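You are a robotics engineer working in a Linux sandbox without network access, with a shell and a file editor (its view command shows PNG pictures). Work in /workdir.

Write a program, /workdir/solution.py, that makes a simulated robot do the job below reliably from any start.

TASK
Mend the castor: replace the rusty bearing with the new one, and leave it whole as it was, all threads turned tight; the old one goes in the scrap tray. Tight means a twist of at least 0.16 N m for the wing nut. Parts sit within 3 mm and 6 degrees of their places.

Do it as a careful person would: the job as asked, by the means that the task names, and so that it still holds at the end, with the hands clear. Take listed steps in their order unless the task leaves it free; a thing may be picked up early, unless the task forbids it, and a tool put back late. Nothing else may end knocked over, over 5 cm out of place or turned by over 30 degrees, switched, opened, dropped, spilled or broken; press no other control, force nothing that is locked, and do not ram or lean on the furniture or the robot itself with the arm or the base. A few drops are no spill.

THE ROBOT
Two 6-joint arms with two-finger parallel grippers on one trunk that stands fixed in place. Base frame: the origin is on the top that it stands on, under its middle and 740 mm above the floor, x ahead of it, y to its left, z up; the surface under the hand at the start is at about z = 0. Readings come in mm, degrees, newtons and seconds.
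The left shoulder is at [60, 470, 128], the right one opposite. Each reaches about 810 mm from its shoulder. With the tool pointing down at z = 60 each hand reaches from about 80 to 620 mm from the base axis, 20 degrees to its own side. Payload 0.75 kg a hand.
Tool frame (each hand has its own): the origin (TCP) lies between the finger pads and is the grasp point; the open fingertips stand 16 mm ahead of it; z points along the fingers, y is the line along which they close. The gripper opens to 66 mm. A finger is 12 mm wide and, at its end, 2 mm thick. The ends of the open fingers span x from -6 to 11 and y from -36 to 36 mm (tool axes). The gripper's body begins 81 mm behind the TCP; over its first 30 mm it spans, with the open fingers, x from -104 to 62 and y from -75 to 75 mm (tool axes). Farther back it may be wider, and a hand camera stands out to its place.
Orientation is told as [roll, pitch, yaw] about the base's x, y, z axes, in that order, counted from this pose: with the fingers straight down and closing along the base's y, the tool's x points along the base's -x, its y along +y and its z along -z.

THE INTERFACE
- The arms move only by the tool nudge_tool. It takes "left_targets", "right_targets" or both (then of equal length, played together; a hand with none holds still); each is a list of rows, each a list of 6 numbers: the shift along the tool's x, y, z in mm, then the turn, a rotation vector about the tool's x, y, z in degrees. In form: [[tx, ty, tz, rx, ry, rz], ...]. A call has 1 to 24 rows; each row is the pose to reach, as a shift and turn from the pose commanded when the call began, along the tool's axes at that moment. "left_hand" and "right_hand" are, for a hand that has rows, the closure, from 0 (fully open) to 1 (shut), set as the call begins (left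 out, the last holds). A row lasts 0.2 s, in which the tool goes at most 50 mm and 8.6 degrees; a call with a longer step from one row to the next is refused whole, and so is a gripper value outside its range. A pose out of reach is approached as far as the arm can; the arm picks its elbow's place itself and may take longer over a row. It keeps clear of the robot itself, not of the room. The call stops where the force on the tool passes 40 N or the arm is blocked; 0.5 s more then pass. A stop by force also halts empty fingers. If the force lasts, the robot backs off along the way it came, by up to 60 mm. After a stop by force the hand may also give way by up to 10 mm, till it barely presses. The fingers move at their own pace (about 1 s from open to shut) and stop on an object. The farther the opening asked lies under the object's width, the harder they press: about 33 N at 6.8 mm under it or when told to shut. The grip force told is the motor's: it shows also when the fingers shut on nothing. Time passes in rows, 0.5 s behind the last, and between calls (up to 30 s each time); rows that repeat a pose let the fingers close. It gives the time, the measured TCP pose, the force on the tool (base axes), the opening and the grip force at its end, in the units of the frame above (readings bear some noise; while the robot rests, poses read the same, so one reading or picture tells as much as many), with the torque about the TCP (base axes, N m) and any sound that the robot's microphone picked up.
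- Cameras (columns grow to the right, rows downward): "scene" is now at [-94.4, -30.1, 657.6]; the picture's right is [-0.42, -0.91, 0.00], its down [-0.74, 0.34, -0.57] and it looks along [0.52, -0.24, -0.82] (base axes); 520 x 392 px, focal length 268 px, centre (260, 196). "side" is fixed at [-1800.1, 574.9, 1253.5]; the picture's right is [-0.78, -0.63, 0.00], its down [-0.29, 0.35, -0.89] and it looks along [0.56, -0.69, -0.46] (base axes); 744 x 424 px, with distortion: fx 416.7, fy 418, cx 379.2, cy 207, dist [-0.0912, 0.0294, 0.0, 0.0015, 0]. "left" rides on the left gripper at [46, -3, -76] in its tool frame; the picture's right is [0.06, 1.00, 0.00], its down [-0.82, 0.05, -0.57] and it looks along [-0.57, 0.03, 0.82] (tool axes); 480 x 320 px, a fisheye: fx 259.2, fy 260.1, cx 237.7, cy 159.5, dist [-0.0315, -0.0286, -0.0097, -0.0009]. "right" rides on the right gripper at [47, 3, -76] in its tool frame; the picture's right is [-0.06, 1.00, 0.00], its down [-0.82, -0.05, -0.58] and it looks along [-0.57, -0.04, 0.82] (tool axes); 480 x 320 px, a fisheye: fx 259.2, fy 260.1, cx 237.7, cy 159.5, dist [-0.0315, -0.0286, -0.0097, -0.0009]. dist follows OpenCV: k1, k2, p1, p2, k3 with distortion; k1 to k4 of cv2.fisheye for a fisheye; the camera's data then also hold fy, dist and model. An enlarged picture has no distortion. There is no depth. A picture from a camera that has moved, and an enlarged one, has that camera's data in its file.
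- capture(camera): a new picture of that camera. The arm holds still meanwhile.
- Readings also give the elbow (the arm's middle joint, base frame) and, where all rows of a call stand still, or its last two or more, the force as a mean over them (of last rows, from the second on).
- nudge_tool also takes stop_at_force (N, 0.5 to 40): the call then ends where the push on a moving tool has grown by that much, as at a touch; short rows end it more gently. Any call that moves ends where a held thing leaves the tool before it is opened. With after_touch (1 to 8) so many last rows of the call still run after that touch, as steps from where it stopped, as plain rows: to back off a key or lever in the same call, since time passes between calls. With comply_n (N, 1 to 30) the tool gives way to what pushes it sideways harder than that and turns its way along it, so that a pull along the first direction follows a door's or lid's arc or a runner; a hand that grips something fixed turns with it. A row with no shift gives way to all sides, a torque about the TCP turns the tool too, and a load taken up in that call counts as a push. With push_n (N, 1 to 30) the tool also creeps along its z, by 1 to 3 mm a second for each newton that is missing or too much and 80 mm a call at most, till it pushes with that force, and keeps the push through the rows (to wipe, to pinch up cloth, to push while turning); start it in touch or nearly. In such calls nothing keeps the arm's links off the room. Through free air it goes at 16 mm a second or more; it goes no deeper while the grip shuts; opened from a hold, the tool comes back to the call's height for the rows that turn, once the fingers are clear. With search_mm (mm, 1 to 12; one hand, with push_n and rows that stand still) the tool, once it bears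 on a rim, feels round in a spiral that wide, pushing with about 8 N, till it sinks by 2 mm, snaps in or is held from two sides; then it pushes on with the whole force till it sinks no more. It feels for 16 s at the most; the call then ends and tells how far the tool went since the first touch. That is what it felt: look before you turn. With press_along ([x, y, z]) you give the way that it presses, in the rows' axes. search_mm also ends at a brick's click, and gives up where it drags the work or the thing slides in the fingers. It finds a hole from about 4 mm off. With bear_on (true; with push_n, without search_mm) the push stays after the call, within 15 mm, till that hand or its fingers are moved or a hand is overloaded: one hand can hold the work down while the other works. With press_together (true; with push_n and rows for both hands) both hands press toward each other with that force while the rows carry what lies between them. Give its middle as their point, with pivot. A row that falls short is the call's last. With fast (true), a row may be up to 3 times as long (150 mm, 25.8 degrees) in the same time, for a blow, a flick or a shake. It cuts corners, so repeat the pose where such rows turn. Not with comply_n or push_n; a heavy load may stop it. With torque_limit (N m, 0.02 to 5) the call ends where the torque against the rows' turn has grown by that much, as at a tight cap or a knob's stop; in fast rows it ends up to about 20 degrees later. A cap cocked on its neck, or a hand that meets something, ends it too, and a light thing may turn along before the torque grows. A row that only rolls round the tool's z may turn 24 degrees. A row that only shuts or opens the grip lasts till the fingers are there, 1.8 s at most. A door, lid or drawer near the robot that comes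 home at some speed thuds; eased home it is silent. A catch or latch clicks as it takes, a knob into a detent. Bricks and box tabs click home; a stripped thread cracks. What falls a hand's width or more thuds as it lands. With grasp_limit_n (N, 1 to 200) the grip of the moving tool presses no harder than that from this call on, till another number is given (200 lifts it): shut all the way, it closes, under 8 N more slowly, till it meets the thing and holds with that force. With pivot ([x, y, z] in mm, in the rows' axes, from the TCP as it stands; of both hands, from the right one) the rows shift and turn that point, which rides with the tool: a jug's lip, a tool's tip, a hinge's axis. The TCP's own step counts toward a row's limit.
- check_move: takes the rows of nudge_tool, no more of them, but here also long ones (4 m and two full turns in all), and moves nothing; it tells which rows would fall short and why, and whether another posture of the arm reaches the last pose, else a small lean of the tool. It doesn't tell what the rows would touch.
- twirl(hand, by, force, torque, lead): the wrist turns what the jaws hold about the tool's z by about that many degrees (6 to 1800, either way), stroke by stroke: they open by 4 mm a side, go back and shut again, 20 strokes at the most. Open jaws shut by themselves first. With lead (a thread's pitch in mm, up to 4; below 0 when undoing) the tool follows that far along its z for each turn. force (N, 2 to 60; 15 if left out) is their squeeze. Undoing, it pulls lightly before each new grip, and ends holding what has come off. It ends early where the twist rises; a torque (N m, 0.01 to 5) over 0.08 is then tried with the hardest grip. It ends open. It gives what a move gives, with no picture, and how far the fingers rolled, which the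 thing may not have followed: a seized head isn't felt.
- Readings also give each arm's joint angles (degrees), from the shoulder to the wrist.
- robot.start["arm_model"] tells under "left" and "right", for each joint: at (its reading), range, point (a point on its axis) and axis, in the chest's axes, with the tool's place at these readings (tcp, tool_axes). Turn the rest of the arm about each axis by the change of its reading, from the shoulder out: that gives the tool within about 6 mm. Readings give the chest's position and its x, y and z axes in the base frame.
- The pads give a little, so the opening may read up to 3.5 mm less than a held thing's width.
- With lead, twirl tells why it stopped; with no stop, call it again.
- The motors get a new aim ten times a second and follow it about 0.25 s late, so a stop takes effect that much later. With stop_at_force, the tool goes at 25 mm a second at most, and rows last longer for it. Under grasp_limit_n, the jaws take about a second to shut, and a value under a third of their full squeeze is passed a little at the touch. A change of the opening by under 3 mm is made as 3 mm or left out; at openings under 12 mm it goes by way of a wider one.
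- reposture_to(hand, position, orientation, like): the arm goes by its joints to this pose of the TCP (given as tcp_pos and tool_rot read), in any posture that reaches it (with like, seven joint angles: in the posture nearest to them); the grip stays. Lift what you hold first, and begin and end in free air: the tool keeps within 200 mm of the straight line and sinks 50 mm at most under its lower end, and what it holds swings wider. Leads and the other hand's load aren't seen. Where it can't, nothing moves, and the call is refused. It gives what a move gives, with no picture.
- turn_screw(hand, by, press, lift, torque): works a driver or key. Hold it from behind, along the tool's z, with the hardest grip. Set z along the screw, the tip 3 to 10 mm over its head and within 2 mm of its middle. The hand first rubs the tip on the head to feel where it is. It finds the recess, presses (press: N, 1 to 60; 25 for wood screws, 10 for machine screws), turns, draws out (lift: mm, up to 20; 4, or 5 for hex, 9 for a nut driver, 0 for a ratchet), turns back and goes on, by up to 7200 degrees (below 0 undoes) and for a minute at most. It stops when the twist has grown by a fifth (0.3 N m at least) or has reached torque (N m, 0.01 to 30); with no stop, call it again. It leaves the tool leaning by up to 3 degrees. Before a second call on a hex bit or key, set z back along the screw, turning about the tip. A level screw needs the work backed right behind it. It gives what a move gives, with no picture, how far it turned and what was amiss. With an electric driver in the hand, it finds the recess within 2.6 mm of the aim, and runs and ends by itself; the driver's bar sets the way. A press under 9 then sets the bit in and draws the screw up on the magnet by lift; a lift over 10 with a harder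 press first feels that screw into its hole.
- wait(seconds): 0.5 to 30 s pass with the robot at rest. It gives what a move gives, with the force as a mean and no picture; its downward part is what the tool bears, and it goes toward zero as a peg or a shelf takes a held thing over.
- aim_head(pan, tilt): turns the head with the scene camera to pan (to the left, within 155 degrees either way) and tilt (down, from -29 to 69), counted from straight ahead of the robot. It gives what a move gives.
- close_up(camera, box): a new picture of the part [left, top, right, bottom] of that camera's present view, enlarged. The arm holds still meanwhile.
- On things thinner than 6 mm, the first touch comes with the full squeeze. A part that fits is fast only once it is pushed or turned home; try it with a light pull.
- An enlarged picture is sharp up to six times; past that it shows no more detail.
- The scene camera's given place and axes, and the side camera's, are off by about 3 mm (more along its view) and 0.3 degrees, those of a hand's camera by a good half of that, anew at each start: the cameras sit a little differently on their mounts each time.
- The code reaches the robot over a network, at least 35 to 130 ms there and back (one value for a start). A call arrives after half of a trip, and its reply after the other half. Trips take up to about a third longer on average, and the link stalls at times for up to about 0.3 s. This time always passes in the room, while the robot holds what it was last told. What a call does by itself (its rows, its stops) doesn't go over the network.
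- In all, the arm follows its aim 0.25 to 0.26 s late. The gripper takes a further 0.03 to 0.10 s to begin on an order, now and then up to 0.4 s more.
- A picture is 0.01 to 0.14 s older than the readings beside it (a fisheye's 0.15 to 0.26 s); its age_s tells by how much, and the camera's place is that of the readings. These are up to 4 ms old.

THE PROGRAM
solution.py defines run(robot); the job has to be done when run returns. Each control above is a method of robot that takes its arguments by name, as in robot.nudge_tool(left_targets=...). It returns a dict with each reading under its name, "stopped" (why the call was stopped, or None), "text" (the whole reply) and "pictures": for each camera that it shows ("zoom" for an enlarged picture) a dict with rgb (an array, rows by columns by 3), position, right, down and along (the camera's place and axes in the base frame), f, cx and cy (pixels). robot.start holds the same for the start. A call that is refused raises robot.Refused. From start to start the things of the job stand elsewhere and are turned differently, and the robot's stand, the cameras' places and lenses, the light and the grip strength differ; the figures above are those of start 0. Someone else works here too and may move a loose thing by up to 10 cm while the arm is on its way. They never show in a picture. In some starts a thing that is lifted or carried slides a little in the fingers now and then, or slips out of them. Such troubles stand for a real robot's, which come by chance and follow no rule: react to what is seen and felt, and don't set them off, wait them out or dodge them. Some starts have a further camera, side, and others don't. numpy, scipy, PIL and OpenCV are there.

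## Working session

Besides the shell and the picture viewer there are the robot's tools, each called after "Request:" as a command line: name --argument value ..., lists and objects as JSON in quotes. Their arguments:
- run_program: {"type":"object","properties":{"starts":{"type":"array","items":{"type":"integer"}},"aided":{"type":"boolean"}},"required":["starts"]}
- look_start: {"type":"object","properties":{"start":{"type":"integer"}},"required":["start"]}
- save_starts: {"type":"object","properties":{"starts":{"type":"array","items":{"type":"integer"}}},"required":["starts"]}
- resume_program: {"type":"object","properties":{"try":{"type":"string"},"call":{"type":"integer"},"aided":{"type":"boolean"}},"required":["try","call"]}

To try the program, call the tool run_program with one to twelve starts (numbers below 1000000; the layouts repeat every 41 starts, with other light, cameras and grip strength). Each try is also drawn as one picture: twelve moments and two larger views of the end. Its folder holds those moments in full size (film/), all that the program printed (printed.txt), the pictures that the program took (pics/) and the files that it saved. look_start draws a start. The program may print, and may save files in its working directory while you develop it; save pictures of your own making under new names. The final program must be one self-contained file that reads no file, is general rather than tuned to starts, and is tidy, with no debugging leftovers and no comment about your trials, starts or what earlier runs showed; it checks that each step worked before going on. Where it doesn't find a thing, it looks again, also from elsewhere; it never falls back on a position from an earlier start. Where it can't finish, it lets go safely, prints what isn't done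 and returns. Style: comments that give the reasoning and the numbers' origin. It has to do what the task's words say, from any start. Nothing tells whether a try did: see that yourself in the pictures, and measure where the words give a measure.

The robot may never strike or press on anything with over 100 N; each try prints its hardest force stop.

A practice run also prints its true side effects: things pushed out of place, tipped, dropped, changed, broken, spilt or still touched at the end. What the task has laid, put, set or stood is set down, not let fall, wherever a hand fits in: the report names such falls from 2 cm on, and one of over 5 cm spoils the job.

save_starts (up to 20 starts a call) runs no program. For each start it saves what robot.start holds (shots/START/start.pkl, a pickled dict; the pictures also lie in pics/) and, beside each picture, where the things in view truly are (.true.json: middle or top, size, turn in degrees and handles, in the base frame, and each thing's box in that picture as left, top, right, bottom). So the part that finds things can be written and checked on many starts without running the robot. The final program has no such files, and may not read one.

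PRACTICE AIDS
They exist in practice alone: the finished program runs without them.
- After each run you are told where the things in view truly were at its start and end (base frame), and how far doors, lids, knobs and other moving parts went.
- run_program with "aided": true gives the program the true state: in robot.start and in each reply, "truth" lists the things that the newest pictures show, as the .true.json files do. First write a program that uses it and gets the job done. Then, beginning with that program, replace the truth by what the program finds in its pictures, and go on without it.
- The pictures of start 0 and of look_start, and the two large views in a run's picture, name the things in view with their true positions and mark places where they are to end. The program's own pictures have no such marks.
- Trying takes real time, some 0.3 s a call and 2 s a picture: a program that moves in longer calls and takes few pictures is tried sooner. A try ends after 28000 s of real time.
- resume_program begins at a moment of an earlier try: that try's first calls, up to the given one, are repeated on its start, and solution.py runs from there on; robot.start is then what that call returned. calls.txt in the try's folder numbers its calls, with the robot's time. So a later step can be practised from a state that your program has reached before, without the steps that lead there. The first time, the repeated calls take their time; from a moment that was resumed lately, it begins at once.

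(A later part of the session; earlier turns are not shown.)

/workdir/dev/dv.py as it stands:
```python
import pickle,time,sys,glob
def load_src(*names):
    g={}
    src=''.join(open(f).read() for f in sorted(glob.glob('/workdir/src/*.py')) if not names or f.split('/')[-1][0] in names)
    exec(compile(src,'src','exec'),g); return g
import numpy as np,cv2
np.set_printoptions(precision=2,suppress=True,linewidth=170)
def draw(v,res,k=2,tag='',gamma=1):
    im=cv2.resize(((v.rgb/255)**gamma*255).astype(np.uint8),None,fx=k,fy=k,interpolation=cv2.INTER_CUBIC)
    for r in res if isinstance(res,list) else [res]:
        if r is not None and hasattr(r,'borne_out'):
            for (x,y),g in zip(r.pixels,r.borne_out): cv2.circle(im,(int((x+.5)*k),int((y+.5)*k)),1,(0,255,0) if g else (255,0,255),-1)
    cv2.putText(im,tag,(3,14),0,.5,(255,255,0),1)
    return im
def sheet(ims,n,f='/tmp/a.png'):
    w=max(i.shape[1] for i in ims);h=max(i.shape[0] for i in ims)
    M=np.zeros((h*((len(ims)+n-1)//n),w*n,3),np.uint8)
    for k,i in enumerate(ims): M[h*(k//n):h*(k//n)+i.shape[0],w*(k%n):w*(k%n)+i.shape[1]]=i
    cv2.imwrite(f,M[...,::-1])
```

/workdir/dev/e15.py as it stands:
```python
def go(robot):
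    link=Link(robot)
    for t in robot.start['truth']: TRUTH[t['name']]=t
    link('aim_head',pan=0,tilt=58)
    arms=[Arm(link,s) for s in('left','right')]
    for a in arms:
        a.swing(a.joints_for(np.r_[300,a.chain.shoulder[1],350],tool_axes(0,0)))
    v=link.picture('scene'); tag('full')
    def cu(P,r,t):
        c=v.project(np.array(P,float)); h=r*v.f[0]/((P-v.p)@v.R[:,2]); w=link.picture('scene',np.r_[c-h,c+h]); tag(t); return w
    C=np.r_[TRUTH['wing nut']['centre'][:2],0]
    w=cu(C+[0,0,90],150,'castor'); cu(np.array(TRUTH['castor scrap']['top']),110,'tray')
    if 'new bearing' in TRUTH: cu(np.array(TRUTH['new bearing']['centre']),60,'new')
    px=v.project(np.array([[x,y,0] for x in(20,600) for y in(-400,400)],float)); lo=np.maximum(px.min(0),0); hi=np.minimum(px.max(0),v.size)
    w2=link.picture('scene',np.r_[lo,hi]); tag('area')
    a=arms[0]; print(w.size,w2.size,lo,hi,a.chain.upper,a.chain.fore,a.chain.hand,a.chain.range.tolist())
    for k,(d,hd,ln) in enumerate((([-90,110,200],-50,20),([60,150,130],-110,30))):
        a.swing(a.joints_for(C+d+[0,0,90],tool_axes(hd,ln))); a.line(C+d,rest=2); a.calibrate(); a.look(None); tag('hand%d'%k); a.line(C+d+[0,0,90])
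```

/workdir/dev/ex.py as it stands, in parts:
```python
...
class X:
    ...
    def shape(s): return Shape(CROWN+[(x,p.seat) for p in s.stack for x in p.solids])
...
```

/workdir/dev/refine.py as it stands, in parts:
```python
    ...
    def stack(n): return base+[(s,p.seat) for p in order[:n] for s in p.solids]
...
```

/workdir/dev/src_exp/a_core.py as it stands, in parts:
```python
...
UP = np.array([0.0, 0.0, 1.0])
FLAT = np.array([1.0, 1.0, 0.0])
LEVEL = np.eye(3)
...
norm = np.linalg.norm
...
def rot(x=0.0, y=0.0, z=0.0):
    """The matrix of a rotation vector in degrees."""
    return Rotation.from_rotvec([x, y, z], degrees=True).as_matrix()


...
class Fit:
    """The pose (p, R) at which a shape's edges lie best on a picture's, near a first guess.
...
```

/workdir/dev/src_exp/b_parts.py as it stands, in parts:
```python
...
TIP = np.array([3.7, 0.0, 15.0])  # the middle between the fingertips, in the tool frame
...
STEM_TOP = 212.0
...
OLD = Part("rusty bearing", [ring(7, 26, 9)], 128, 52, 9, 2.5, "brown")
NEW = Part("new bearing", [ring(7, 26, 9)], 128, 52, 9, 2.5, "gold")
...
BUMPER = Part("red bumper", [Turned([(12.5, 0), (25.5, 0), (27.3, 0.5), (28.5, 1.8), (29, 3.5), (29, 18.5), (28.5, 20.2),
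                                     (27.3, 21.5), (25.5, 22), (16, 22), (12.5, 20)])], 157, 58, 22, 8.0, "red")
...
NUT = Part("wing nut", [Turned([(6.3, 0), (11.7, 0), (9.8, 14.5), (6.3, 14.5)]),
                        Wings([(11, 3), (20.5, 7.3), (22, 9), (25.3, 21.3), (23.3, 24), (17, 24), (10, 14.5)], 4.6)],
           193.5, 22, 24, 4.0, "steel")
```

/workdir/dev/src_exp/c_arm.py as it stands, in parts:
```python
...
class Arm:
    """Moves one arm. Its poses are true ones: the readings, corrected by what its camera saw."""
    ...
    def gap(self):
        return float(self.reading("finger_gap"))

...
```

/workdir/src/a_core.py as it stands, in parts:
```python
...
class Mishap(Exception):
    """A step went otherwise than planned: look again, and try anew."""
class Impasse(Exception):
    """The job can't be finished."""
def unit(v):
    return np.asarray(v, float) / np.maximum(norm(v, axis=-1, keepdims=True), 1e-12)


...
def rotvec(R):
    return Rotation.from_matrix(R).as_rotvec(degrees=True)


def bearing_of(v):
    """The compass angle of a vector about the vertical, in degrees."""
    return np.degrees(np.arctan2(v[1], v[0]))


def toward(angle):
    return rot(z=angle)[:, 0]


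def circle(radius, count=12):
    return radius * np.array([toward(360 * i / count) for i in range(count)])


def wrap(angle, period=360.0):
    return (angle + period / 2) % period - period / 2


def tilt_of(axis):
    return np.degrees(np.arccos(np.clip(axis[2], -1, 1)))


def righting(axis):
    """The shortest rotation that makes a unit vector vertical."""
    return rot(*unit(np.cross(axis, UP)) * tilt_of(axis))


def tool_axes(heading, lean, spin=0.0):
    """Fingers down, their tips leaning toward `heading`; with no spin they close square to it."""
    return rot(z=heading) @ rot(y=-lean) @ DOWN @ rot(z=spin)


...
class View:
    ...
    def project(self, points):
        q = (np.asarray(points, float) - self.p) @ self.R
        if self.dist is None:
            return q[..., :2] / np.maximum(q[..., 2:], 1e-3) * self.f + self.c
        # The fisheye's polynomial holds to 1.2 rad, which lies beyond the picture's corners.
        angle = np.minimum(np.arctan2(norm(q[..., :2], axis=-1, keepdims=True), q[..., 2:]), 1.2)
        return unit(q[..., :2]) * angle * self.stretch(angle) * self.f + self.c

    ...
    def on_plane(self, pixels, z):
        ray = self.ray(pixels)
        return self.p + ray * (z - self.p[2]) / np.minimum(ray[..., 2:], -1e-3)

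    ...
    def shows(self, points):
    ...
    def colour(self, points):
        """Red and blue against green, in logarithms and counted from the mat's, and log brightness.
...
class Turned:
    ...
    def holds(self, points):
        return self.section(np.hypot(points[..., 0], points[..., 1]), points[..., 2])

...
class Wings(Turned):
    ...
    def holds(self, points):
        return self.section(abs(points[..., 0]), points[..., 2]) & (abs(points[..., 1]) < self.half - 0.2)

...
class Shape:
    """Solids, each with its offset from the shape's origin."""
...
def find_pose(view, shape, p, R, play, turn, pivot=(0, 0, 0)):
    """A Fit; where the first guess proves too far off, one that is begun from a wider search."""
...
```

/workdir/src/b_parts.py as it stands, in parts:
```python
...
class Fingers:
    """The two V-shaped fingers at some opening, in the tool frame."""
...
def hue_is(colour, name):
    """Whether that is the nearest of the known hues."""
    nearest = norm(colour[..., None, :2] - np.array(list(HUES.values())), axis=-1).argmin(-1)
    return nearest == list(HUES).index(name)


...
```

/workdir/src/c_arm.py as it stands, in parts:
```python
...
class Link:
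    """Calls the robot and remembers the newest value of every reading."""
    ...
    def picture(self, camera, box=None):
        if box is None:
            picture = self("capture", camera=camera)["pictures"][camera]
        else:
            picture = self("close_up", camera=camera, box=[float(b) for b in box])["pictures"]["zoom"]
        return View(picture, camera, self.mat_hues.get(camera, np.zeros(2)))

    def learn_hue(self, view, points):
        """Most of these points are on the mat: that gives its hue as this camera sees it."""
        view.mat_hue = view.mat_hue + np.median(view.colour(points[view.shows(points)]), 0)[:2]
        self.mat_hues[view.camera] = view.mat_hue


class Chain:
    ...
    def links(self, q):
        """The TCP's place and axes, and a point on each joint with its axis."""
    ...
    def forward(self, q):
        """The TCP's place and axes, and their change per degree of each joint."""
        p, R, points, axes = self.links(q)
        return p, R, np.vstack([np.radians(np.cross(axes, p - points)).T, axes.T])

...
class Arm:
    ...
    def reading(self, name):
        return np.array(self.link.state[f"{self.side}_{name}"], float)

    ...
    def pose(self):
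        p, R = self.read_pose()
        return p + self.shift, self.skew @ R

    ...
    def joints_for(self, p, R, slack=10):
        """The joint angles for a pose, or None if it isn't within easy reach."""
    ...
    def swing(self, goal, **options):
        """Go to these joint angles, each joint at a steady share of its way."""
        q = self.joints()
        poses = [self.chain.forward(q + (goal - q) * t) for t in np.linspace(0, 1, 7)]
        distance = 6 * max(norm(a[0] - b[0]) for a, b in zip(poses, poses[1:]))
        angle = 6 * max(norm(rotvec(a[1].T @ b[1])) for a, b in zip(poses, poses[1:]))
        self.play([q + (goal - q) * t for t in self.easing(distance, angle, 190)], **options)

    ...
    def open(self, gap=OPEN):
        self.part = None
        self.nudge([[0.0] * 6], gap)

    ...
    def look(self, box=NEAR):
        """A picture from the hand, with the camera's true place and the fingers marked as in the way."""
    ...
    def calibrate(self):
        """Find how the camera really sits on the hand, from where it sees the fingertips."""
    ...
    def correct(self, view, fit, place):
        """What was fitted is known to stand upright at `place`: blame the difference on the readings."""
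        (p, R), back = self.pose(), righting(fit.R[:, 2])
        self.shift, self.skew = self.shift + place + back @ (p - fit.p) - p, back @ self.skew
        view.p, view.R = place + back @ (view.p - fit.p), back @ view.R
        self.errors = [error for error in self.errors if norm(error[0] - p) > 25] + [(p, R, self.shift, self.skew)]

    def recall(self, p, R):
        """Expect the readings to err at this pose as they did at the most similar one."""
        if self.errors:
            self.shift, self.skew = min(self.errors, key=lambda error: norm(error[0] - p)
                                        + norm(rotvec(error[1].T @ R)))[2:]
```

```bash
cd /workdir; cat > src/d_room.py <<'EOF'
# ---------------------------------------------------------------------------------------------
# What is known of the table
# ---------------------------------------------------------------------------------------------

class Column:
    """An obstacle that stands on the table: a rectangle grown by a radius, up to some height."""

    def __init__(self, p, top, radius=0.0, half=(0, 0), R=LEVEL):
        self.p, self.top, self.radius, self.half, self.R = p * FLAT, top, radius, np.array(half), R

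    @classmethod
    def of(cls, box, p, R):
        return cls(p + R @ (box.low + box.high) / 2, box.high[2], 0, (box.high - box.low)[:2] / 2, R)

    def distance(self, points):
        out = abs((points - self.p) @ self.R[:, :2]) - self.half
        beside = norm(np.maximum(out, 0), axis=-1) + np.minimum(out.max(-1), 0) - self.radius
        above = points[..., 2] - self.top
        return np.hypot(np.maximum(beside, 0), np.maximum(above, 0)) + np.minimum(np.maximum(beside, above), 0)

    def rim(self, margin):
        corners = np.array(list(itertools.product((-1, 1), repeat=2))) * self.half @ self.R[:, :2].T
        return (self.p + corners[:, None] + circle(self.radius + margin)).reshape(-1, 3)


class Chart:
    """A picture redrawn as a plan of the level z, between two corners."""

    def __init__(self, view, low, high, z=4.0, cell=2.5):
        self.view, self.low, self.z, self.cell = view, np.array(low[:2], float), z, cell
        x, y = np.meshgrid(np.arange(low[0], high[0], cell), np.arange(low[1], high[1], cell))
        self.points = np.dstack([x, y, np.full(x.shape, z)])
        self.seen, self.colour = view.shows(self.points), view.colour(self.points)
        # The mat's hue varies by 0.04, and steel, which is the most like it, is 0.2 away.
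        self.mat = self.seen & (norm(self.colour[..., :2], axis=-1) < 0.11)

    def covered_by(self, columns, margin=5):
        """The cells on which these columns appear from the camera."""
        mask, eye = np.zeros(self.seen.shape, np.uint8), self.view.p
        for column in columns:
            rim, top = column.rim(margin), min(column.top + margin, eye[2] - 10)
            outline = np.vstack([rim, eye + (rim - eye) * (eye[2] - self.z) / (eye[2] - top)])
            cells = np.round((outline[:, :2] - self.low) / self.cell).astype(np.int32)
            cv2.fillConvexPoly(mask, cv2.convexHull(cells), 1)
        return mask > 0

    def patches(self, mask, least):
        """The connected pieces of a mask that cover so many mm^2, the largest first."""
        labels = ndimage.label(ndimage.binary_opening(mask & self.seen))[0]
        areas = np.bincount(labels.ravel())[1:] * self.cell ** 2
        return [labels == i + 1 for i in np.argsort(-areas) if areas[i] >= least]

    def rectangle(self, patch):
        """The middle of the smallest rectangle round a patch, and the direction of its long side."""
        middle, sides, angle = cv2.minAreaRect(self.points[patch][:, :2].astype(np.float32))
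        return np.r_[middle, 0], angle + 90 * (sides[1] > sides[0])

    def distances(self, mask):
        """A function that tells how far points are from the mask, seen from above."""
        table = ndimage.distance_transform_edt(~mask) * self.cell
        return lambda points: ndimage.map_coordinates(
            table, ((points[:, :2] - self.low) / self.cell).T[::-1], order=1, mode="nearest")

    def spots(self, part, ignored):
        """Places where something of this part's size and hue lies on a plain ground, the best first."""
        known = self.seen & ~ignored
        like = known & ~self.mat & hue_is(self.colour, part.hue)
        size = min(part.radius, 22) / self.cell
        inner, outer = (cv2.getStructuringElement(cv2.MORPH_ELLIPSE, (2 * int(r) + 1,) * 2).astype(np.float32)
                        for r in (size + 1, part.radius / self.cell + 16 / self.cell))
        near, around = (cv2.filter2D(like.astype(np.float32), -1, disc / disc.sum()) for disc in (inner, outer))
        score = ndimage.gaussian_filter(near - around, 4 / self.cell)
        peaks = (score == ndimage.maximum_filter(score, int(30 / self.cell))) & (score > 0.1)
        return self.points[peaks][np.argsort(-score[peaks])] * FLAT


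class Room:
    """Where things are, and how near a hand comes to them."""
    LOW, HIGH = (-20, -500), (620, 500)  # the part of the table that the hands reach
    TALL = 275  # large things that aren't ours may be as high as the leaflet

    def __init__(self):
        self.castor, self.axes = None, None  # the castor's frame
        self.tray = None  # its pose
        self.stack = {part: part.seat * UP for part in [OLD] + KEPT}  # their feet, from the castor's origin
        self.wings = 0.0  # the direction of the nut's wings, while it is on the stem
        self.lying = {}  # parts and their poses
        self.to_bulk, self.to_clutter = None, None  # distances to large strange things, and to all but bare mat

    def stem_shape(self, without=None):
        """The stem with the rings on it. The nut isn't round, and is dealt with by itself."""
        return Shape([STEM], [(solid, at) for part, at in self.stack.items() if part not in (NUT, without)
                              for solid in part.solids])

    def castor_columns(self):
        return ([Column.of(box, self.castor, self.axes) for box in FRAME]
                + [Column(self.castor, 128, 25), Column(self.castor, STEM_TOP, 8)]
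                + [Column(self.castor, at[2] + part.height, part.radius + 1) for part, at in self.stack.items()])

    def grounds(self):
        """The outlines of the plate and the tray, on which a part could come to lie."""
        return [Column.of(PLATE, self.castor, self.axes)] + ([Column.of(TRAY, *self.tray)] if self.tray else [])

    def columns(self, without=None):
        columns = self.castor_columns() + [Column.of(PLATE, self.castor, self.axes)]
        if self.tray:
            (p, R), (x, y, top) = self.tray, TRAY.high
            columns += [Column(p + R @ [a * (x - 2), b * (y - 2), 0], top, 2, (abs(b) * x, abs(a) * y), R)
                        for a, b in ((1, 0), (-1, 0), (0, 1), (0, -1))]
        return columns + [self.column_of(part) for part in self.lying if part is not without]

    def column_of(self, part):
        p, R = self.lying[part]
        middle, hull = p + R @ part.middle, p + part.hull() @ R.T
        return Column(middle, hull[:, 2].max(), norm((hull - middle) * FLAT, axis=1).max())

    def in_tray(self, place):
        return bool(self.tray) and TRAY.hollow.holds((place * FLAT - self.tray[0]) @ self.tray[1] + 9 * UP)

    def floor(self, place):
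        if self.in_tray(place):
            return TRAY.hollow.low[2]
        return PLATE.high[2] * PLATE.holds((place * FLAT - self.castor) @ self.axes + UP)

    def clearance(self, p, R, gap, columns, load=()):
        """The least room round a hand in this pose, less a margin that grows away from its fingertips."""
        balls = np.vstack([BODY, Fingers(gap).hull(), np.c_[np.reshape(load, (-1, 3)), np.zeros(len(load))]])
        points = p + balls[:, :3] @ R.T
        room = np.min([column.distance(points) for column in columns], 0)
        room = np.minimum(room, np.hypot(self.to_bulk(points), np.maximum(points[:, 2] - self.TALL, 0)))
        room[:len(BODY)] = np.minimum(room, points[:, 2])[:len(BODY)]
        # The hand's attitude is sure to some 3 degrees: a twentieth of the lever.
        return (room - balls[:, 3] - 0.05 * norm(balls[:, :3] - TIP, axis=1)).min()

    def arm_clearance(self, arm, q, gap, columns):
        """The same for these joint angles, with the forearm and whatever the hand holds."""
        p, R, joints, _ = arm.chain.links(q)
        load = arm.grasp[0] + arm.part.hull() @ arm.grasp[1].T if arm.part else ()
        forearm = np.linspace(joints[2], joints[4], 10)
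        return min(self.clearance(p + arm.shift, arm.skew @ R, gap, columns, load),
                   min(column.distance(forearm).min() for column in columns) - 45)


EOF
cat > src/e_find.py <<'EOF'
# ---------------------------------------------------------------------------------------------
# Getting about, and finding things
# ---------------------------------------------------------------------------------------------

class Scout:
    """Moves the hands from place to place, and keeps the Room up to date."""
    LEAN = 15  # lets the hands reach over the stem, and still grips a flat ring low on both sides
    GATE = 242  # the height at which fingertips and held parts pass over the stem

    def __init__(self, robot):
        self.link, self.room = Link(robot), Room()
        self.arms = [Arm(self.link, side) for side in ("left", "right")]
        self.fitter = None  # the arm that works on the castor

    def home_pose(self, arm):
        """Over the arm's own side of the table, where it hides none of the work from the head."""
        place = np.array([240, 0.8 * arm.chain.shoulder[1], 320])
        return place, tool_axes(arm.heading(place), self.LEAN)

    def go_home(self, arm):
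        p, R = self.home_pose(arm)
        if norm(arm.pose()[0] - p) > 40:
            self.travel(arm, p, R)

    def travel(self, arm, p, R):
        """Go to a pose by the shortest of some simple routes that keeps clear of everything."""
        arm.recall(p, R)
        start, goal = arm.joints(), arm.joints_for(p, R, slack=3)
        if goal is None:
            raise Mishap("a pose is out of reach")
        if self.room.to_bulk is None:
            return arm.swing(goal, rest=2)  # nothing is known yet, but the hands begin above everything
        stops, exits = [start, goal], []
        for ways_out in (self.ways_out(arm, start), self.ways_out(arm, goal)):
            first = len(stops)
            stops += ways_out
            own = range(first, len(stops))
            exits.append([()] + [(i,) for i in own] + [(i, j) for i in own for j in own[-1:] if i != j])
        places = [arm.chain.forward(q)[0] for q in stops]
        routes = [(0, *out, *back[::-1], 1) for out, back in itertools.product(*exits)]
        routes.sort(key=lambda route: sum(norm(places[i] - places[j]) + 60 for i, j in zip(route, route[1:])))
        columns, legs = self.room.columns(), {}

        def room_at(q):
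            return min(self.room.arm_clearance(arm, q, arm.gap(), columns), arm.chain.forward(q)[0][2] - 35)

        def spare(i, j):
            """The soft arm strays by some 15 mm on its way, but less near the ends of it."""
            if (i, j) not in legs:
                count = int(max(norm(places[i] - places[j]) / 14, abs(stops[i] - stops[j]).max() / 6)) + 2
                legs[i, j] = min(room_at(q) - min(16, *(room - 2 + 0.1 * norm(arm.chain.forward(q)[0] - place)
                                                        for room, place in ends))
                                 for q in np.linspace(stops[i], stops[j], count))
            return legs[i, j]

        ends = [(room_at(start), places[0]), (room_at(goal), places[1])]
        for allowance, route in itertools.product((0, 8), routes):
            if all(spare(i, j) >= -allowance for i, j in zip(route, route[1:])):
                for i in route[1:]:
                    arm.swing(stops[i], rest=2 * (i == 1))
                return None
        raise Mishap("there is no clear way")

    def ways_out(self, arm, q):
        """Joint angles above and behind a pose; the last are high up and drawn in toward the shoulder."""
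        p, R, _ = arm.chain.forward(q)
        p, R = p + arm.shift, arm.skew @ R
        back = -unit(R[:, 0] * -FLAT)
        poses = [(p + rise * UP + behind * back, R) for rise, behind in ((70, 0), (10, 90), (70, 90), (210, 0), (150, 90))
                 if p[2] + rise < 330]
        out = (p - arm.chain.shoulder) * FLAT
        high = arm.chain.shoulder * FLAT + unit(out) * np.clip(norm(out) - 100, 250, 430) + 300 * UP
        poses.append((high, tool_axes(arm.heading(p), self.LEAN)))
        return [q for pose in poses if (q := arm.joints_for(*pose)) is not None]

    def close_up(self, view, place, radius):
        """An enlarged picture of what that view showed round a place."""
        middle, half = view.project(place), radius * view.f[0] / norm(place - view.p) * 1.15
        box = np.r_[np.maximum(middle - half, 0), np.minimum(middle + half, view.size)]
        for arm in self.arms:
            if arm.side == view.camera:
                return arm.look(box)
        return self.link.picture(view.camera, box)

    def head_views(self):
        """Pictures of the table with the arms out of the way: straight ahead, then to either side."""
        for arm in self.arms:
            self.go_home(arm)
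        for pan in (0, -30, 30):
            self.link("aim_head", pan=pan, tilt=58)
            view = self.link.picture("scene")
            self.link.learn_hue(view, Chart(view, (60, -350), (480, 350), cell=10).points)
            yield view

    def hand_views(self):
        """Pictures from the hands: round the castor, which hides things from the head, then farther off."""
        room = self.room
        away = bearing_of(room.castor)
        places = [room.castor + 110 * toward(away + angle) for angle in (0, 60, -60, 180)]
        for place in places + [np.array([x, y, 0]) for x in (380, 160) for y in (-250, 0, 250)]:
            for arm, turn in itertools.product(sorted(self.arms, key=lambda a: norm(a.chain.shoulder - place)), (1, 0)):
                # Along the head's line of sight, the castor would be in the way once more.
                heading = arm.heading(place) + turn * 45 * np.sign(arm.heading(place))
                p, R = place - 150 * toward(heading) + 230 * UP, tool_axes(heading, self.LEAN)
                q = arm.joints_for(p, R)
                if q is not None and room.arm_clearance(arm, q, OPEN, room.columns()) > 25 and not arm.part:
                    self.use(arm)
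                    self.travel(arm, p, R)
                    view = arm.look(None)
                    fit = find_pose(view, Shape([PLATE], room.stem_shape().solids), room.castor, room.axes, 6, [1.5, 1.5, 1],
                                    80 * UP)
                    if fit.quality > Fit.FAIR:
                        arm.correct(view, fit, room.castor)
                    yield view
                    break

    def use(self, arm):
        """Make room for this arm, and have its camera ready."""
        for other in self.arms:
            if other is not arm:
                self.go_home(other)
        for turn in (0, -25, 25):
            if arm.mount is None:
                p, R = self.home_pose(arm)
                self.travel(arm, p, rot(z=turn) @ R)
                arm.open()
                arm.calibrate()
        if arm.mount is None:
            raise Impasse(f"the {arm.side} hand's camera doesn't show its fingers")

    def find_castor(self, view):
        """The red bumper high over a blue plate; the leaflet's drawings of them are too small to pass."""
        room = self.room
        low, high = (Chart(view, room.LOW, room.HIGH, z) for z in (9, BUMPER.seat + 14))
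        for plate in low.patches(hue_is(low.colour, "blue"), 5000):
            middle, along = low.rectangle(plate)
            for red in high.patches(hue_is(high.colour, "red") & (norm((high.points - middle) * FLAT, axis=2) < 90), 1200):
                place = high.points[red].mean(0) * FLAT
                axes = rot(z=along + 180 * (toward(along) @ (middle - place) < 0))
                fit = find_pose(self.close_up(view, place + 100 * UP, 150), Shape([PLATE], room.stem_shape().solids),
                                place, axes, [5, 5, 0], [0, 0, 4])
                if fit.quality > Fit.FAIR:
                    room.castor, room.axes = fit.p * FLAT, fit.R
                    return True
        return False

    def find_tray(self, view):
        chart = Chart(view, self.room.LOW, self.room.HIGH, z=20)
        for patch in chart.patches(hue_is(chart.colour, "orange"), 4000):
            middle, along = chart.rectangle(patch)
            fit = find_pose(self.close_up(view, middle, 110), Shape([TRAY]), middle, rot(z=along - 90), [5, 5, 0], [0, 0, 5])
            if fit.quality > Fit.FAIR:
                self.room.tray = fit.p * FLAT, fit.R
                return True
        return False

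    def map_table(self, view):
        """Note where the mat is bare, what else stands on it, and which parts are no longer where they lay."""
        room = self.room
        chart = Chart(view, room.LOW, room.HIGH)
        for part, (p, _) in list(room.lying.items()):
            if chart.mat[norm((chart.points - p) * FLAT, axis=2) < min(part.radius, 20)].mean() > 0.7:
                del room.lying[part]
        clutter = ndimage.binary_opening(~chart.mat)
        strange = clutter & ~chart.covered_by(room.columns() + room.grounds(), 12)
        room.to_clutter = chart.distances(clutter)
        room.to_bulk = chart.distances(np.any([~chart.seen, *chart.patches(strange, 4500)], 0))

    def identify(self, view, part, place):
        """The part's pose, if it is what lies at about that place."""
        fits = [Fit(view, part.shape, place + self.room.floor(place) * UP, rot(z=yaw), [6, 6, 3], part.turn(2, 15), part.middle)
                for yaw in ((0, 45, 90, 135) if part.winged else (0,))]
        fit = max(fits, key=lambda f: f.quality)
        fit = find_pose(view, part.shape, fit.p, fit.R, 2, part.turn(1.5, 5), part.middle)
        return fit if fit.quality > Fit.FAIR and self.looks_like(view, part, fit) else None

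    @staticmethod
    def looks_like(view, part, fit):
        """Several rings have much the same outline: tell them apart by their colour."""
        top = part.solids[0].outline[:, 1].max()
        points = fit.p + (circle(0.85 * part.solids[0].outline[:, 0].max(), 36) + 0.9 * top * UP) @ fit.R.T
        points = points[view.shows(points)]
        return len(points) > 5 and hue_is(view.colour(points), part.hue).mean() > 0.3

    def search_view(self, view, part):
        room = self.room
        chart = Chart(view, room.LOW, room.HIGH, part.height / 2 + 2)
        others = [room.column_of(other) for other in room.lying]
        spots = chart.spots(part, chart.covered_by(room.castor_columns() + others, 3))
        for place in spots[room.to_bulk(spots) > 10][:5]:
            zoom = self.close_up(view, place, 60)
            fit = self.identify(zoom, part, place)
            if fit:
                # From afar the distance is unsure, but the part lies on the table.
                middle = zoom.on_plane(zoom.project(fit.p + fit.R @ part.middle), room.floor(place) + part.middle[2])
                room.lying[part] = middle - part.middle, righting(fit.R[:, 2]) @ fit.R
                return True
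        return False

    def loose_parts(self):
        """The parts whose place isn't known."""
        known = [*self.room.stack, *self.room.lying, *(arm.part for arm in self.arms)]
        return [part for part in [NEW, OLD] + KEPT if part not in known]

    def take_stock(self):
        """Look the table over, and search for whatever is missing."""
        room = self.room
        room.tray = None
        for view in self.head_views():
            if room.castor is None and not self.find_castor(view):
                continue
            if room.tray is None:
                self.find_tray(view)
                self.map_table(view)
            for part in self.loose_parts():
                self.search_view(view, part)
            if room.tray:
                break
        if room.castor is None:
            raise Impasse("the castor is nowhere to be seen")
        self.fitter = min(self.arms, key=lambda arm: norm(arm.chain.shoulder - room.castor))
        if self.loose_parts() or not room.tray:
            self.meet_castor()
            for view in self.hand_views():
                if (room.tray or self.find_tray(view)) and all([self.search_view(view, p) for p in self.loose_parts()]):
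                    break

    def meet_castor(self):
        """The fitter's first look at the castor, from so far off that its unknown error does no harm."""
        arm, room = self.fitter, self.room
        heading = arm.heading(room.castor)
        for behind, turn in ((75, 0), (100, 0), (75, 20)):
            if arm.errors:
                return
            self.use(arm)
            self.travel(arm, room.castor - behind * toward(heading + turn) + 255 * UP, tool_axes(heading + turn, self.LEAN))
            view = arm.look()
            middle = (BUMPER.seat + BUMPER.height / 2) * UP
            chart = Chart(view, room.castor - 70, room.castor + 70, middle[2], cell=1.5)
            for red in chart.patches(hue_is(chart.colour, "red"), 1200)[:1]:
                rough = Fit(view, room.stem_shape(), chart.points[red].mean(0) * FLAT, LEVEL, [4, 4, 6], [3, 3, 0], middle)
                fit = find_pose(view, room.stem_shape(), rough.p, rough.R, 2, [2, 2, 0], middle)
                if fit.quality > Fit.FAIR:
                    arm.correct(view, fit, room.castor)
        if not arm.errors:
            raise Impasse("the hand's camera doesn't find the castor")


EOF
cat > dev/hooks.py <<'EOF'

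import pickle,time,traceback,sys,glob,os
np.set_printoptions(precision=1,suppress=True,linewidth=170)
LOG=[]; TRUTH={}; NCALL=[0]; NOTES=[]
def note(*a): NOTES.append('[%d] '%NCALL[0]+' '.join(('%.2f'%x if isinstance(x,float) else str(x)) for x in a))
def callers(k=2,n=3):
    f=sys._getframe(k); o=[]
    while f and len(o)<n:
        if f.f_code.co_name[0] not in '<_' and f.f_code.co_name not in('look','picture','close_up','nudge','drive','play','find_pose'): o.append(f.f_code.co_name)
        f=f.f_back
    return '<'.join(o)
_call=Link.__call__
def _c(s,control,**k):
    o=_call(s,control,**k); NCALL[0]+=1
    for t in o.get('truth',[]): TRUTH[t['name']]=t
    if o.get('stopped'): print('   [%d] stopped:'%NCALL[0],o['stopped'][:140]); note('STOP',o['stopped'])
    for l in o.get('text','').split('\n'):
        if 'sound' in l.lower() or 'hear' in l.lower(): note('SOUND',l[:150])
    return o
Link.__call__=_c
_nudge=Arm.nudge
def _n(s,rows,gap=None,**k):
    try: return _nudge(s,rows,gap,**k)
    finally: note('   ',s.side[0],callers(2,2),len(rows),'tip',s.tip(),'F',s.reading('contact_force').round(0),'Tz',float(s.reading('ft_torque')[2]),'gap',s.gap(),'j7 %.0f'%s.reading('joint angles')[6],k.get('push_n',''))
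Arm.nudge=_n
_pic=Link.picture
def _p(s,camera,box=None):
    v=_pic(s,camera,box)
    v.rec=dict(n=NCALL[0],camera=camera,rgb=cv2.imencode('.jpg',v.rgb,[1,96])[1],f=v.f,c=v.c,dist=v.dist,p0=v.p.copy(),R0=v.R.copy(),fits=[],tag=callers(2,2),hue=v.mat_hue,truth={k:dict(t) for k,t in TRUTH.items()},st={a:b for a,b in s.state.items() if a not in('arm_model','text','pictures','truth')})
    v.rec['i']=len(LOG); LOG.append(v.rec); return v
Link.picture=_p
_fit=Fit.__init__
def _f(s,view,shape,p,R,play,turn,pivot=(0,0,0)):
    _fit(s,view,shape,p,R,play,turn,pivot)
    part=[q for q in [OLD,NEW]+KEPT if q.shape is shape]; name=part[0].name if part else type(shape.solids[0][0]).__name__
    t=TRUTH.get(name)
    note('  fit',view.rec['i'] if hasattr(view,'rec') else '',callers(2,2),name,'q',float(s.quality),'moved',s.moved,'p',s.p,'tilt %.1f'%tilt_of(s.R[:,2]),*(('yaw %.0f'%bearing_of(s.R[:,0]),) if name in('wing nut','Box') else ()),*(('TRUE',t['centre'],t['foot_top_z'][0],t['yaw'],t['tilt']) if t else ()))
    if hasattr(view,'rec'):
        view.rec.update(p=view.p.copy(),R=view.R.copy())
        view.rec['fits'].append(dict(name=name,p=s.p,R=s.R,p0=np.array(p,float),R0=R,vp=view.p.copy(),vR=view.R.copy(),quality=s.quality,moved=s.moved,pixels=getattr(s,'pixels',None),borne_out=getattr(s,'borne_out',None)))
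Fit.__init__=_f
_cor=Arm.correct
def _k(s,view,fit,place): _cor(s,view,fit,place); note('  shift',s.side[0],s.shift,rotvec(s.skew))
Arm.correct=_k
_like=Scout.looks_like
def _l(view,part,fit):
    o=_like(view,part,fit); top=part.solids[0].outline[:,1].max(); P=fit.p+(circle(0.85*part.solids[0].outline[:,0].max(),36)+0.9*top*UP)@fit.R.T; P=P[view.shows(P)]
    if len(P): c=np.median(view.colour(P),0); note('  colour',view.camera,part.name,o,*map(float,c),'share',float(hue_is(view.colour(P),part.hue).mean()))
    return o
Scout.looks_like=staticmethod(_l)
def tag(t): LOG[-1]['tag']=t
def save():
    pickle.dump(LOG,open('log.pkl','wb')); open('notes.txt','w').write('\n'.join(NOTES)+'\n')
EOF
cat > /tmp/t.py <<'EOF'
import sys; sys.path.insert(0,'/workdir/dev')
from dv import *
import json
G=load_src(); globals().update(G)
class Fake:
    Refused=KeyError
    def __init__(s,st): s.start=st
    def aim_head(s,**k): return {}
    def capture(s,camera): return s.start
    def close_up(s,camera,box):
        p=dict(s.start['pictures'][camera]); b=np.round(box).astype(int); k=min(4,500/(b[2]-b[0]))
        p['rgb']=cv2.resize(np.asarray(p['rgb'])[b[1]:b[3],b[0]:b[2]],None,fx=k,fy=k,interpolation=cv2.INTER_CUBIC); p['f']*=k; p['cx']=(p['cx']-b[0])*k; p['cy']=(p['cy']-b[1])*k
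        return {'pictures':{'zoom':p}}
for s in range(41):
    st=pickle.load(open(f'/workdir/shots/{s}/start.pkl','rb')); T={}
    for f in glob.glob(f'/workdir/shots/{s}/pics/*.true.json'):
        for t in json.load(open(f))['things']: T[t['name']]=t
    S=Scout(Fake(st)); S.go_home=lambda a:None; t0=time.time(); v=next(S.head_views()); r=S.room
    o=[s]
    if S.find_castor(v):
        o+=[(r.castor-T['wing nut']['centre'])[:2].round(0),round(bearing_of(r.axes[:,0]))]
        if S.find_tray(v): o+=['T',(r.tray[0]-T['castor scrap']['top'])[:2].round(0),round(wrap(bearing_of(r.tray[1][:,0])-T['castor scrap']['yaw'],180))]
        S.map_table(v)
        if S.search_view(v,NEW): o+=['B',(r.lying[NEW][0]-T['new bearing']['centre'])[:2].round(0)]
    print(*o,'%.1f'%(time.time()-t0))
EOF
python /tmp/t.py
```

```text
0 [ 4. -2.] -93 T [ 2. -8.] 0 B [ 2. -5.] 2.1
1 [4. 1.] -90 T [ 6. -2.] 0 B [ 6. -2.] 2.1
2 [-1.  0.] -90 T [-1.  3.] 0 B [-2.  4.] 2.2
3 [-9. -2.] -91 T [-9. -1.] 0 B [-8. -1.] 1.9
4 [-2. -2.] -90 B [-1. -1.] 2.2
5 [2. 1.] -90 T [1. 2.] -1 B [1. 2.] 1.9
6 [3. 1.] -91 T [2. 2.] -1 B [1. 1.] 2.1
7 [-5. -2.] -91 T [-5. -1.] 0 B [-6. -1.] 2.1
8 1.7
9 1.7
10 [6. 1.] -91 T [ 8. -3.] 0 B [ 5. -0.] 2.1
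11 [-5. -4.] -90 B [-2. -1.] 2.1
12 1.6
13 [-0.  1.] -90 T [3. 0.] 0 B [1. 1.] 2.1
14 [2. 2.] -91 B [1. 3.] 2.1
15 [2. 4.] -90 B [2. 4.] 2.1
16 1.6
17 [ 4. -3.] -91 B [ 3. -6.] 2.1
18 [1. 4.] -92 T [-2.  3.] 0 B [-2.  4.] 2.1
19 1.7
20 [0. 5.] -91 T [3. 4.] 0 B [-1.  5.] 2.2
21 [-3. -1.] -91 T [-2.  1.] 0 B [-3. -1.] 2.2
22 [-1. -4.] -90 T [ 1. -4.] 0 B [-0. -4.] 2.2
23 [2. 1.] -90 T [4. 1.] 0 B [3. 0.] 2.2
24 [ 3. -2.] -90 T [ 5. -1.] 0 B [ 3. -2.] 2.2
25 1.7
26 [ 1. -4.] -90 B [ 1. -5.] 2.2
27 [2. 4.] -89 T [2. 4.] 0 B [3. 5.] 2.2
28 [-3. -1.] -90 T [-2.  2.] 0 B [-3.  1.] 2.3
29 [-4. -2.] -90 T [-4. -1.] 0 B [-4. -1.] 2.2
30 [0. 2.] -90 T [-0.  1.] 0 2.9
31 [-3. -1.] -90 T [-2. -0.] 0 2.2
32 1.7
33 1.7
34 1.7
35 1.6
36 [-1. -2.] -91 T [-1. -2.] 0 B [-2. -2.] 2.2
37 1.7
38 [ 4. -0.] -90 T [5. 0.] 0 B [5. 1.] 2.2
39 [1. 0.] -92 T [-1. -3.] 0 B [-3. -1.] 2.1
40 1.6
```

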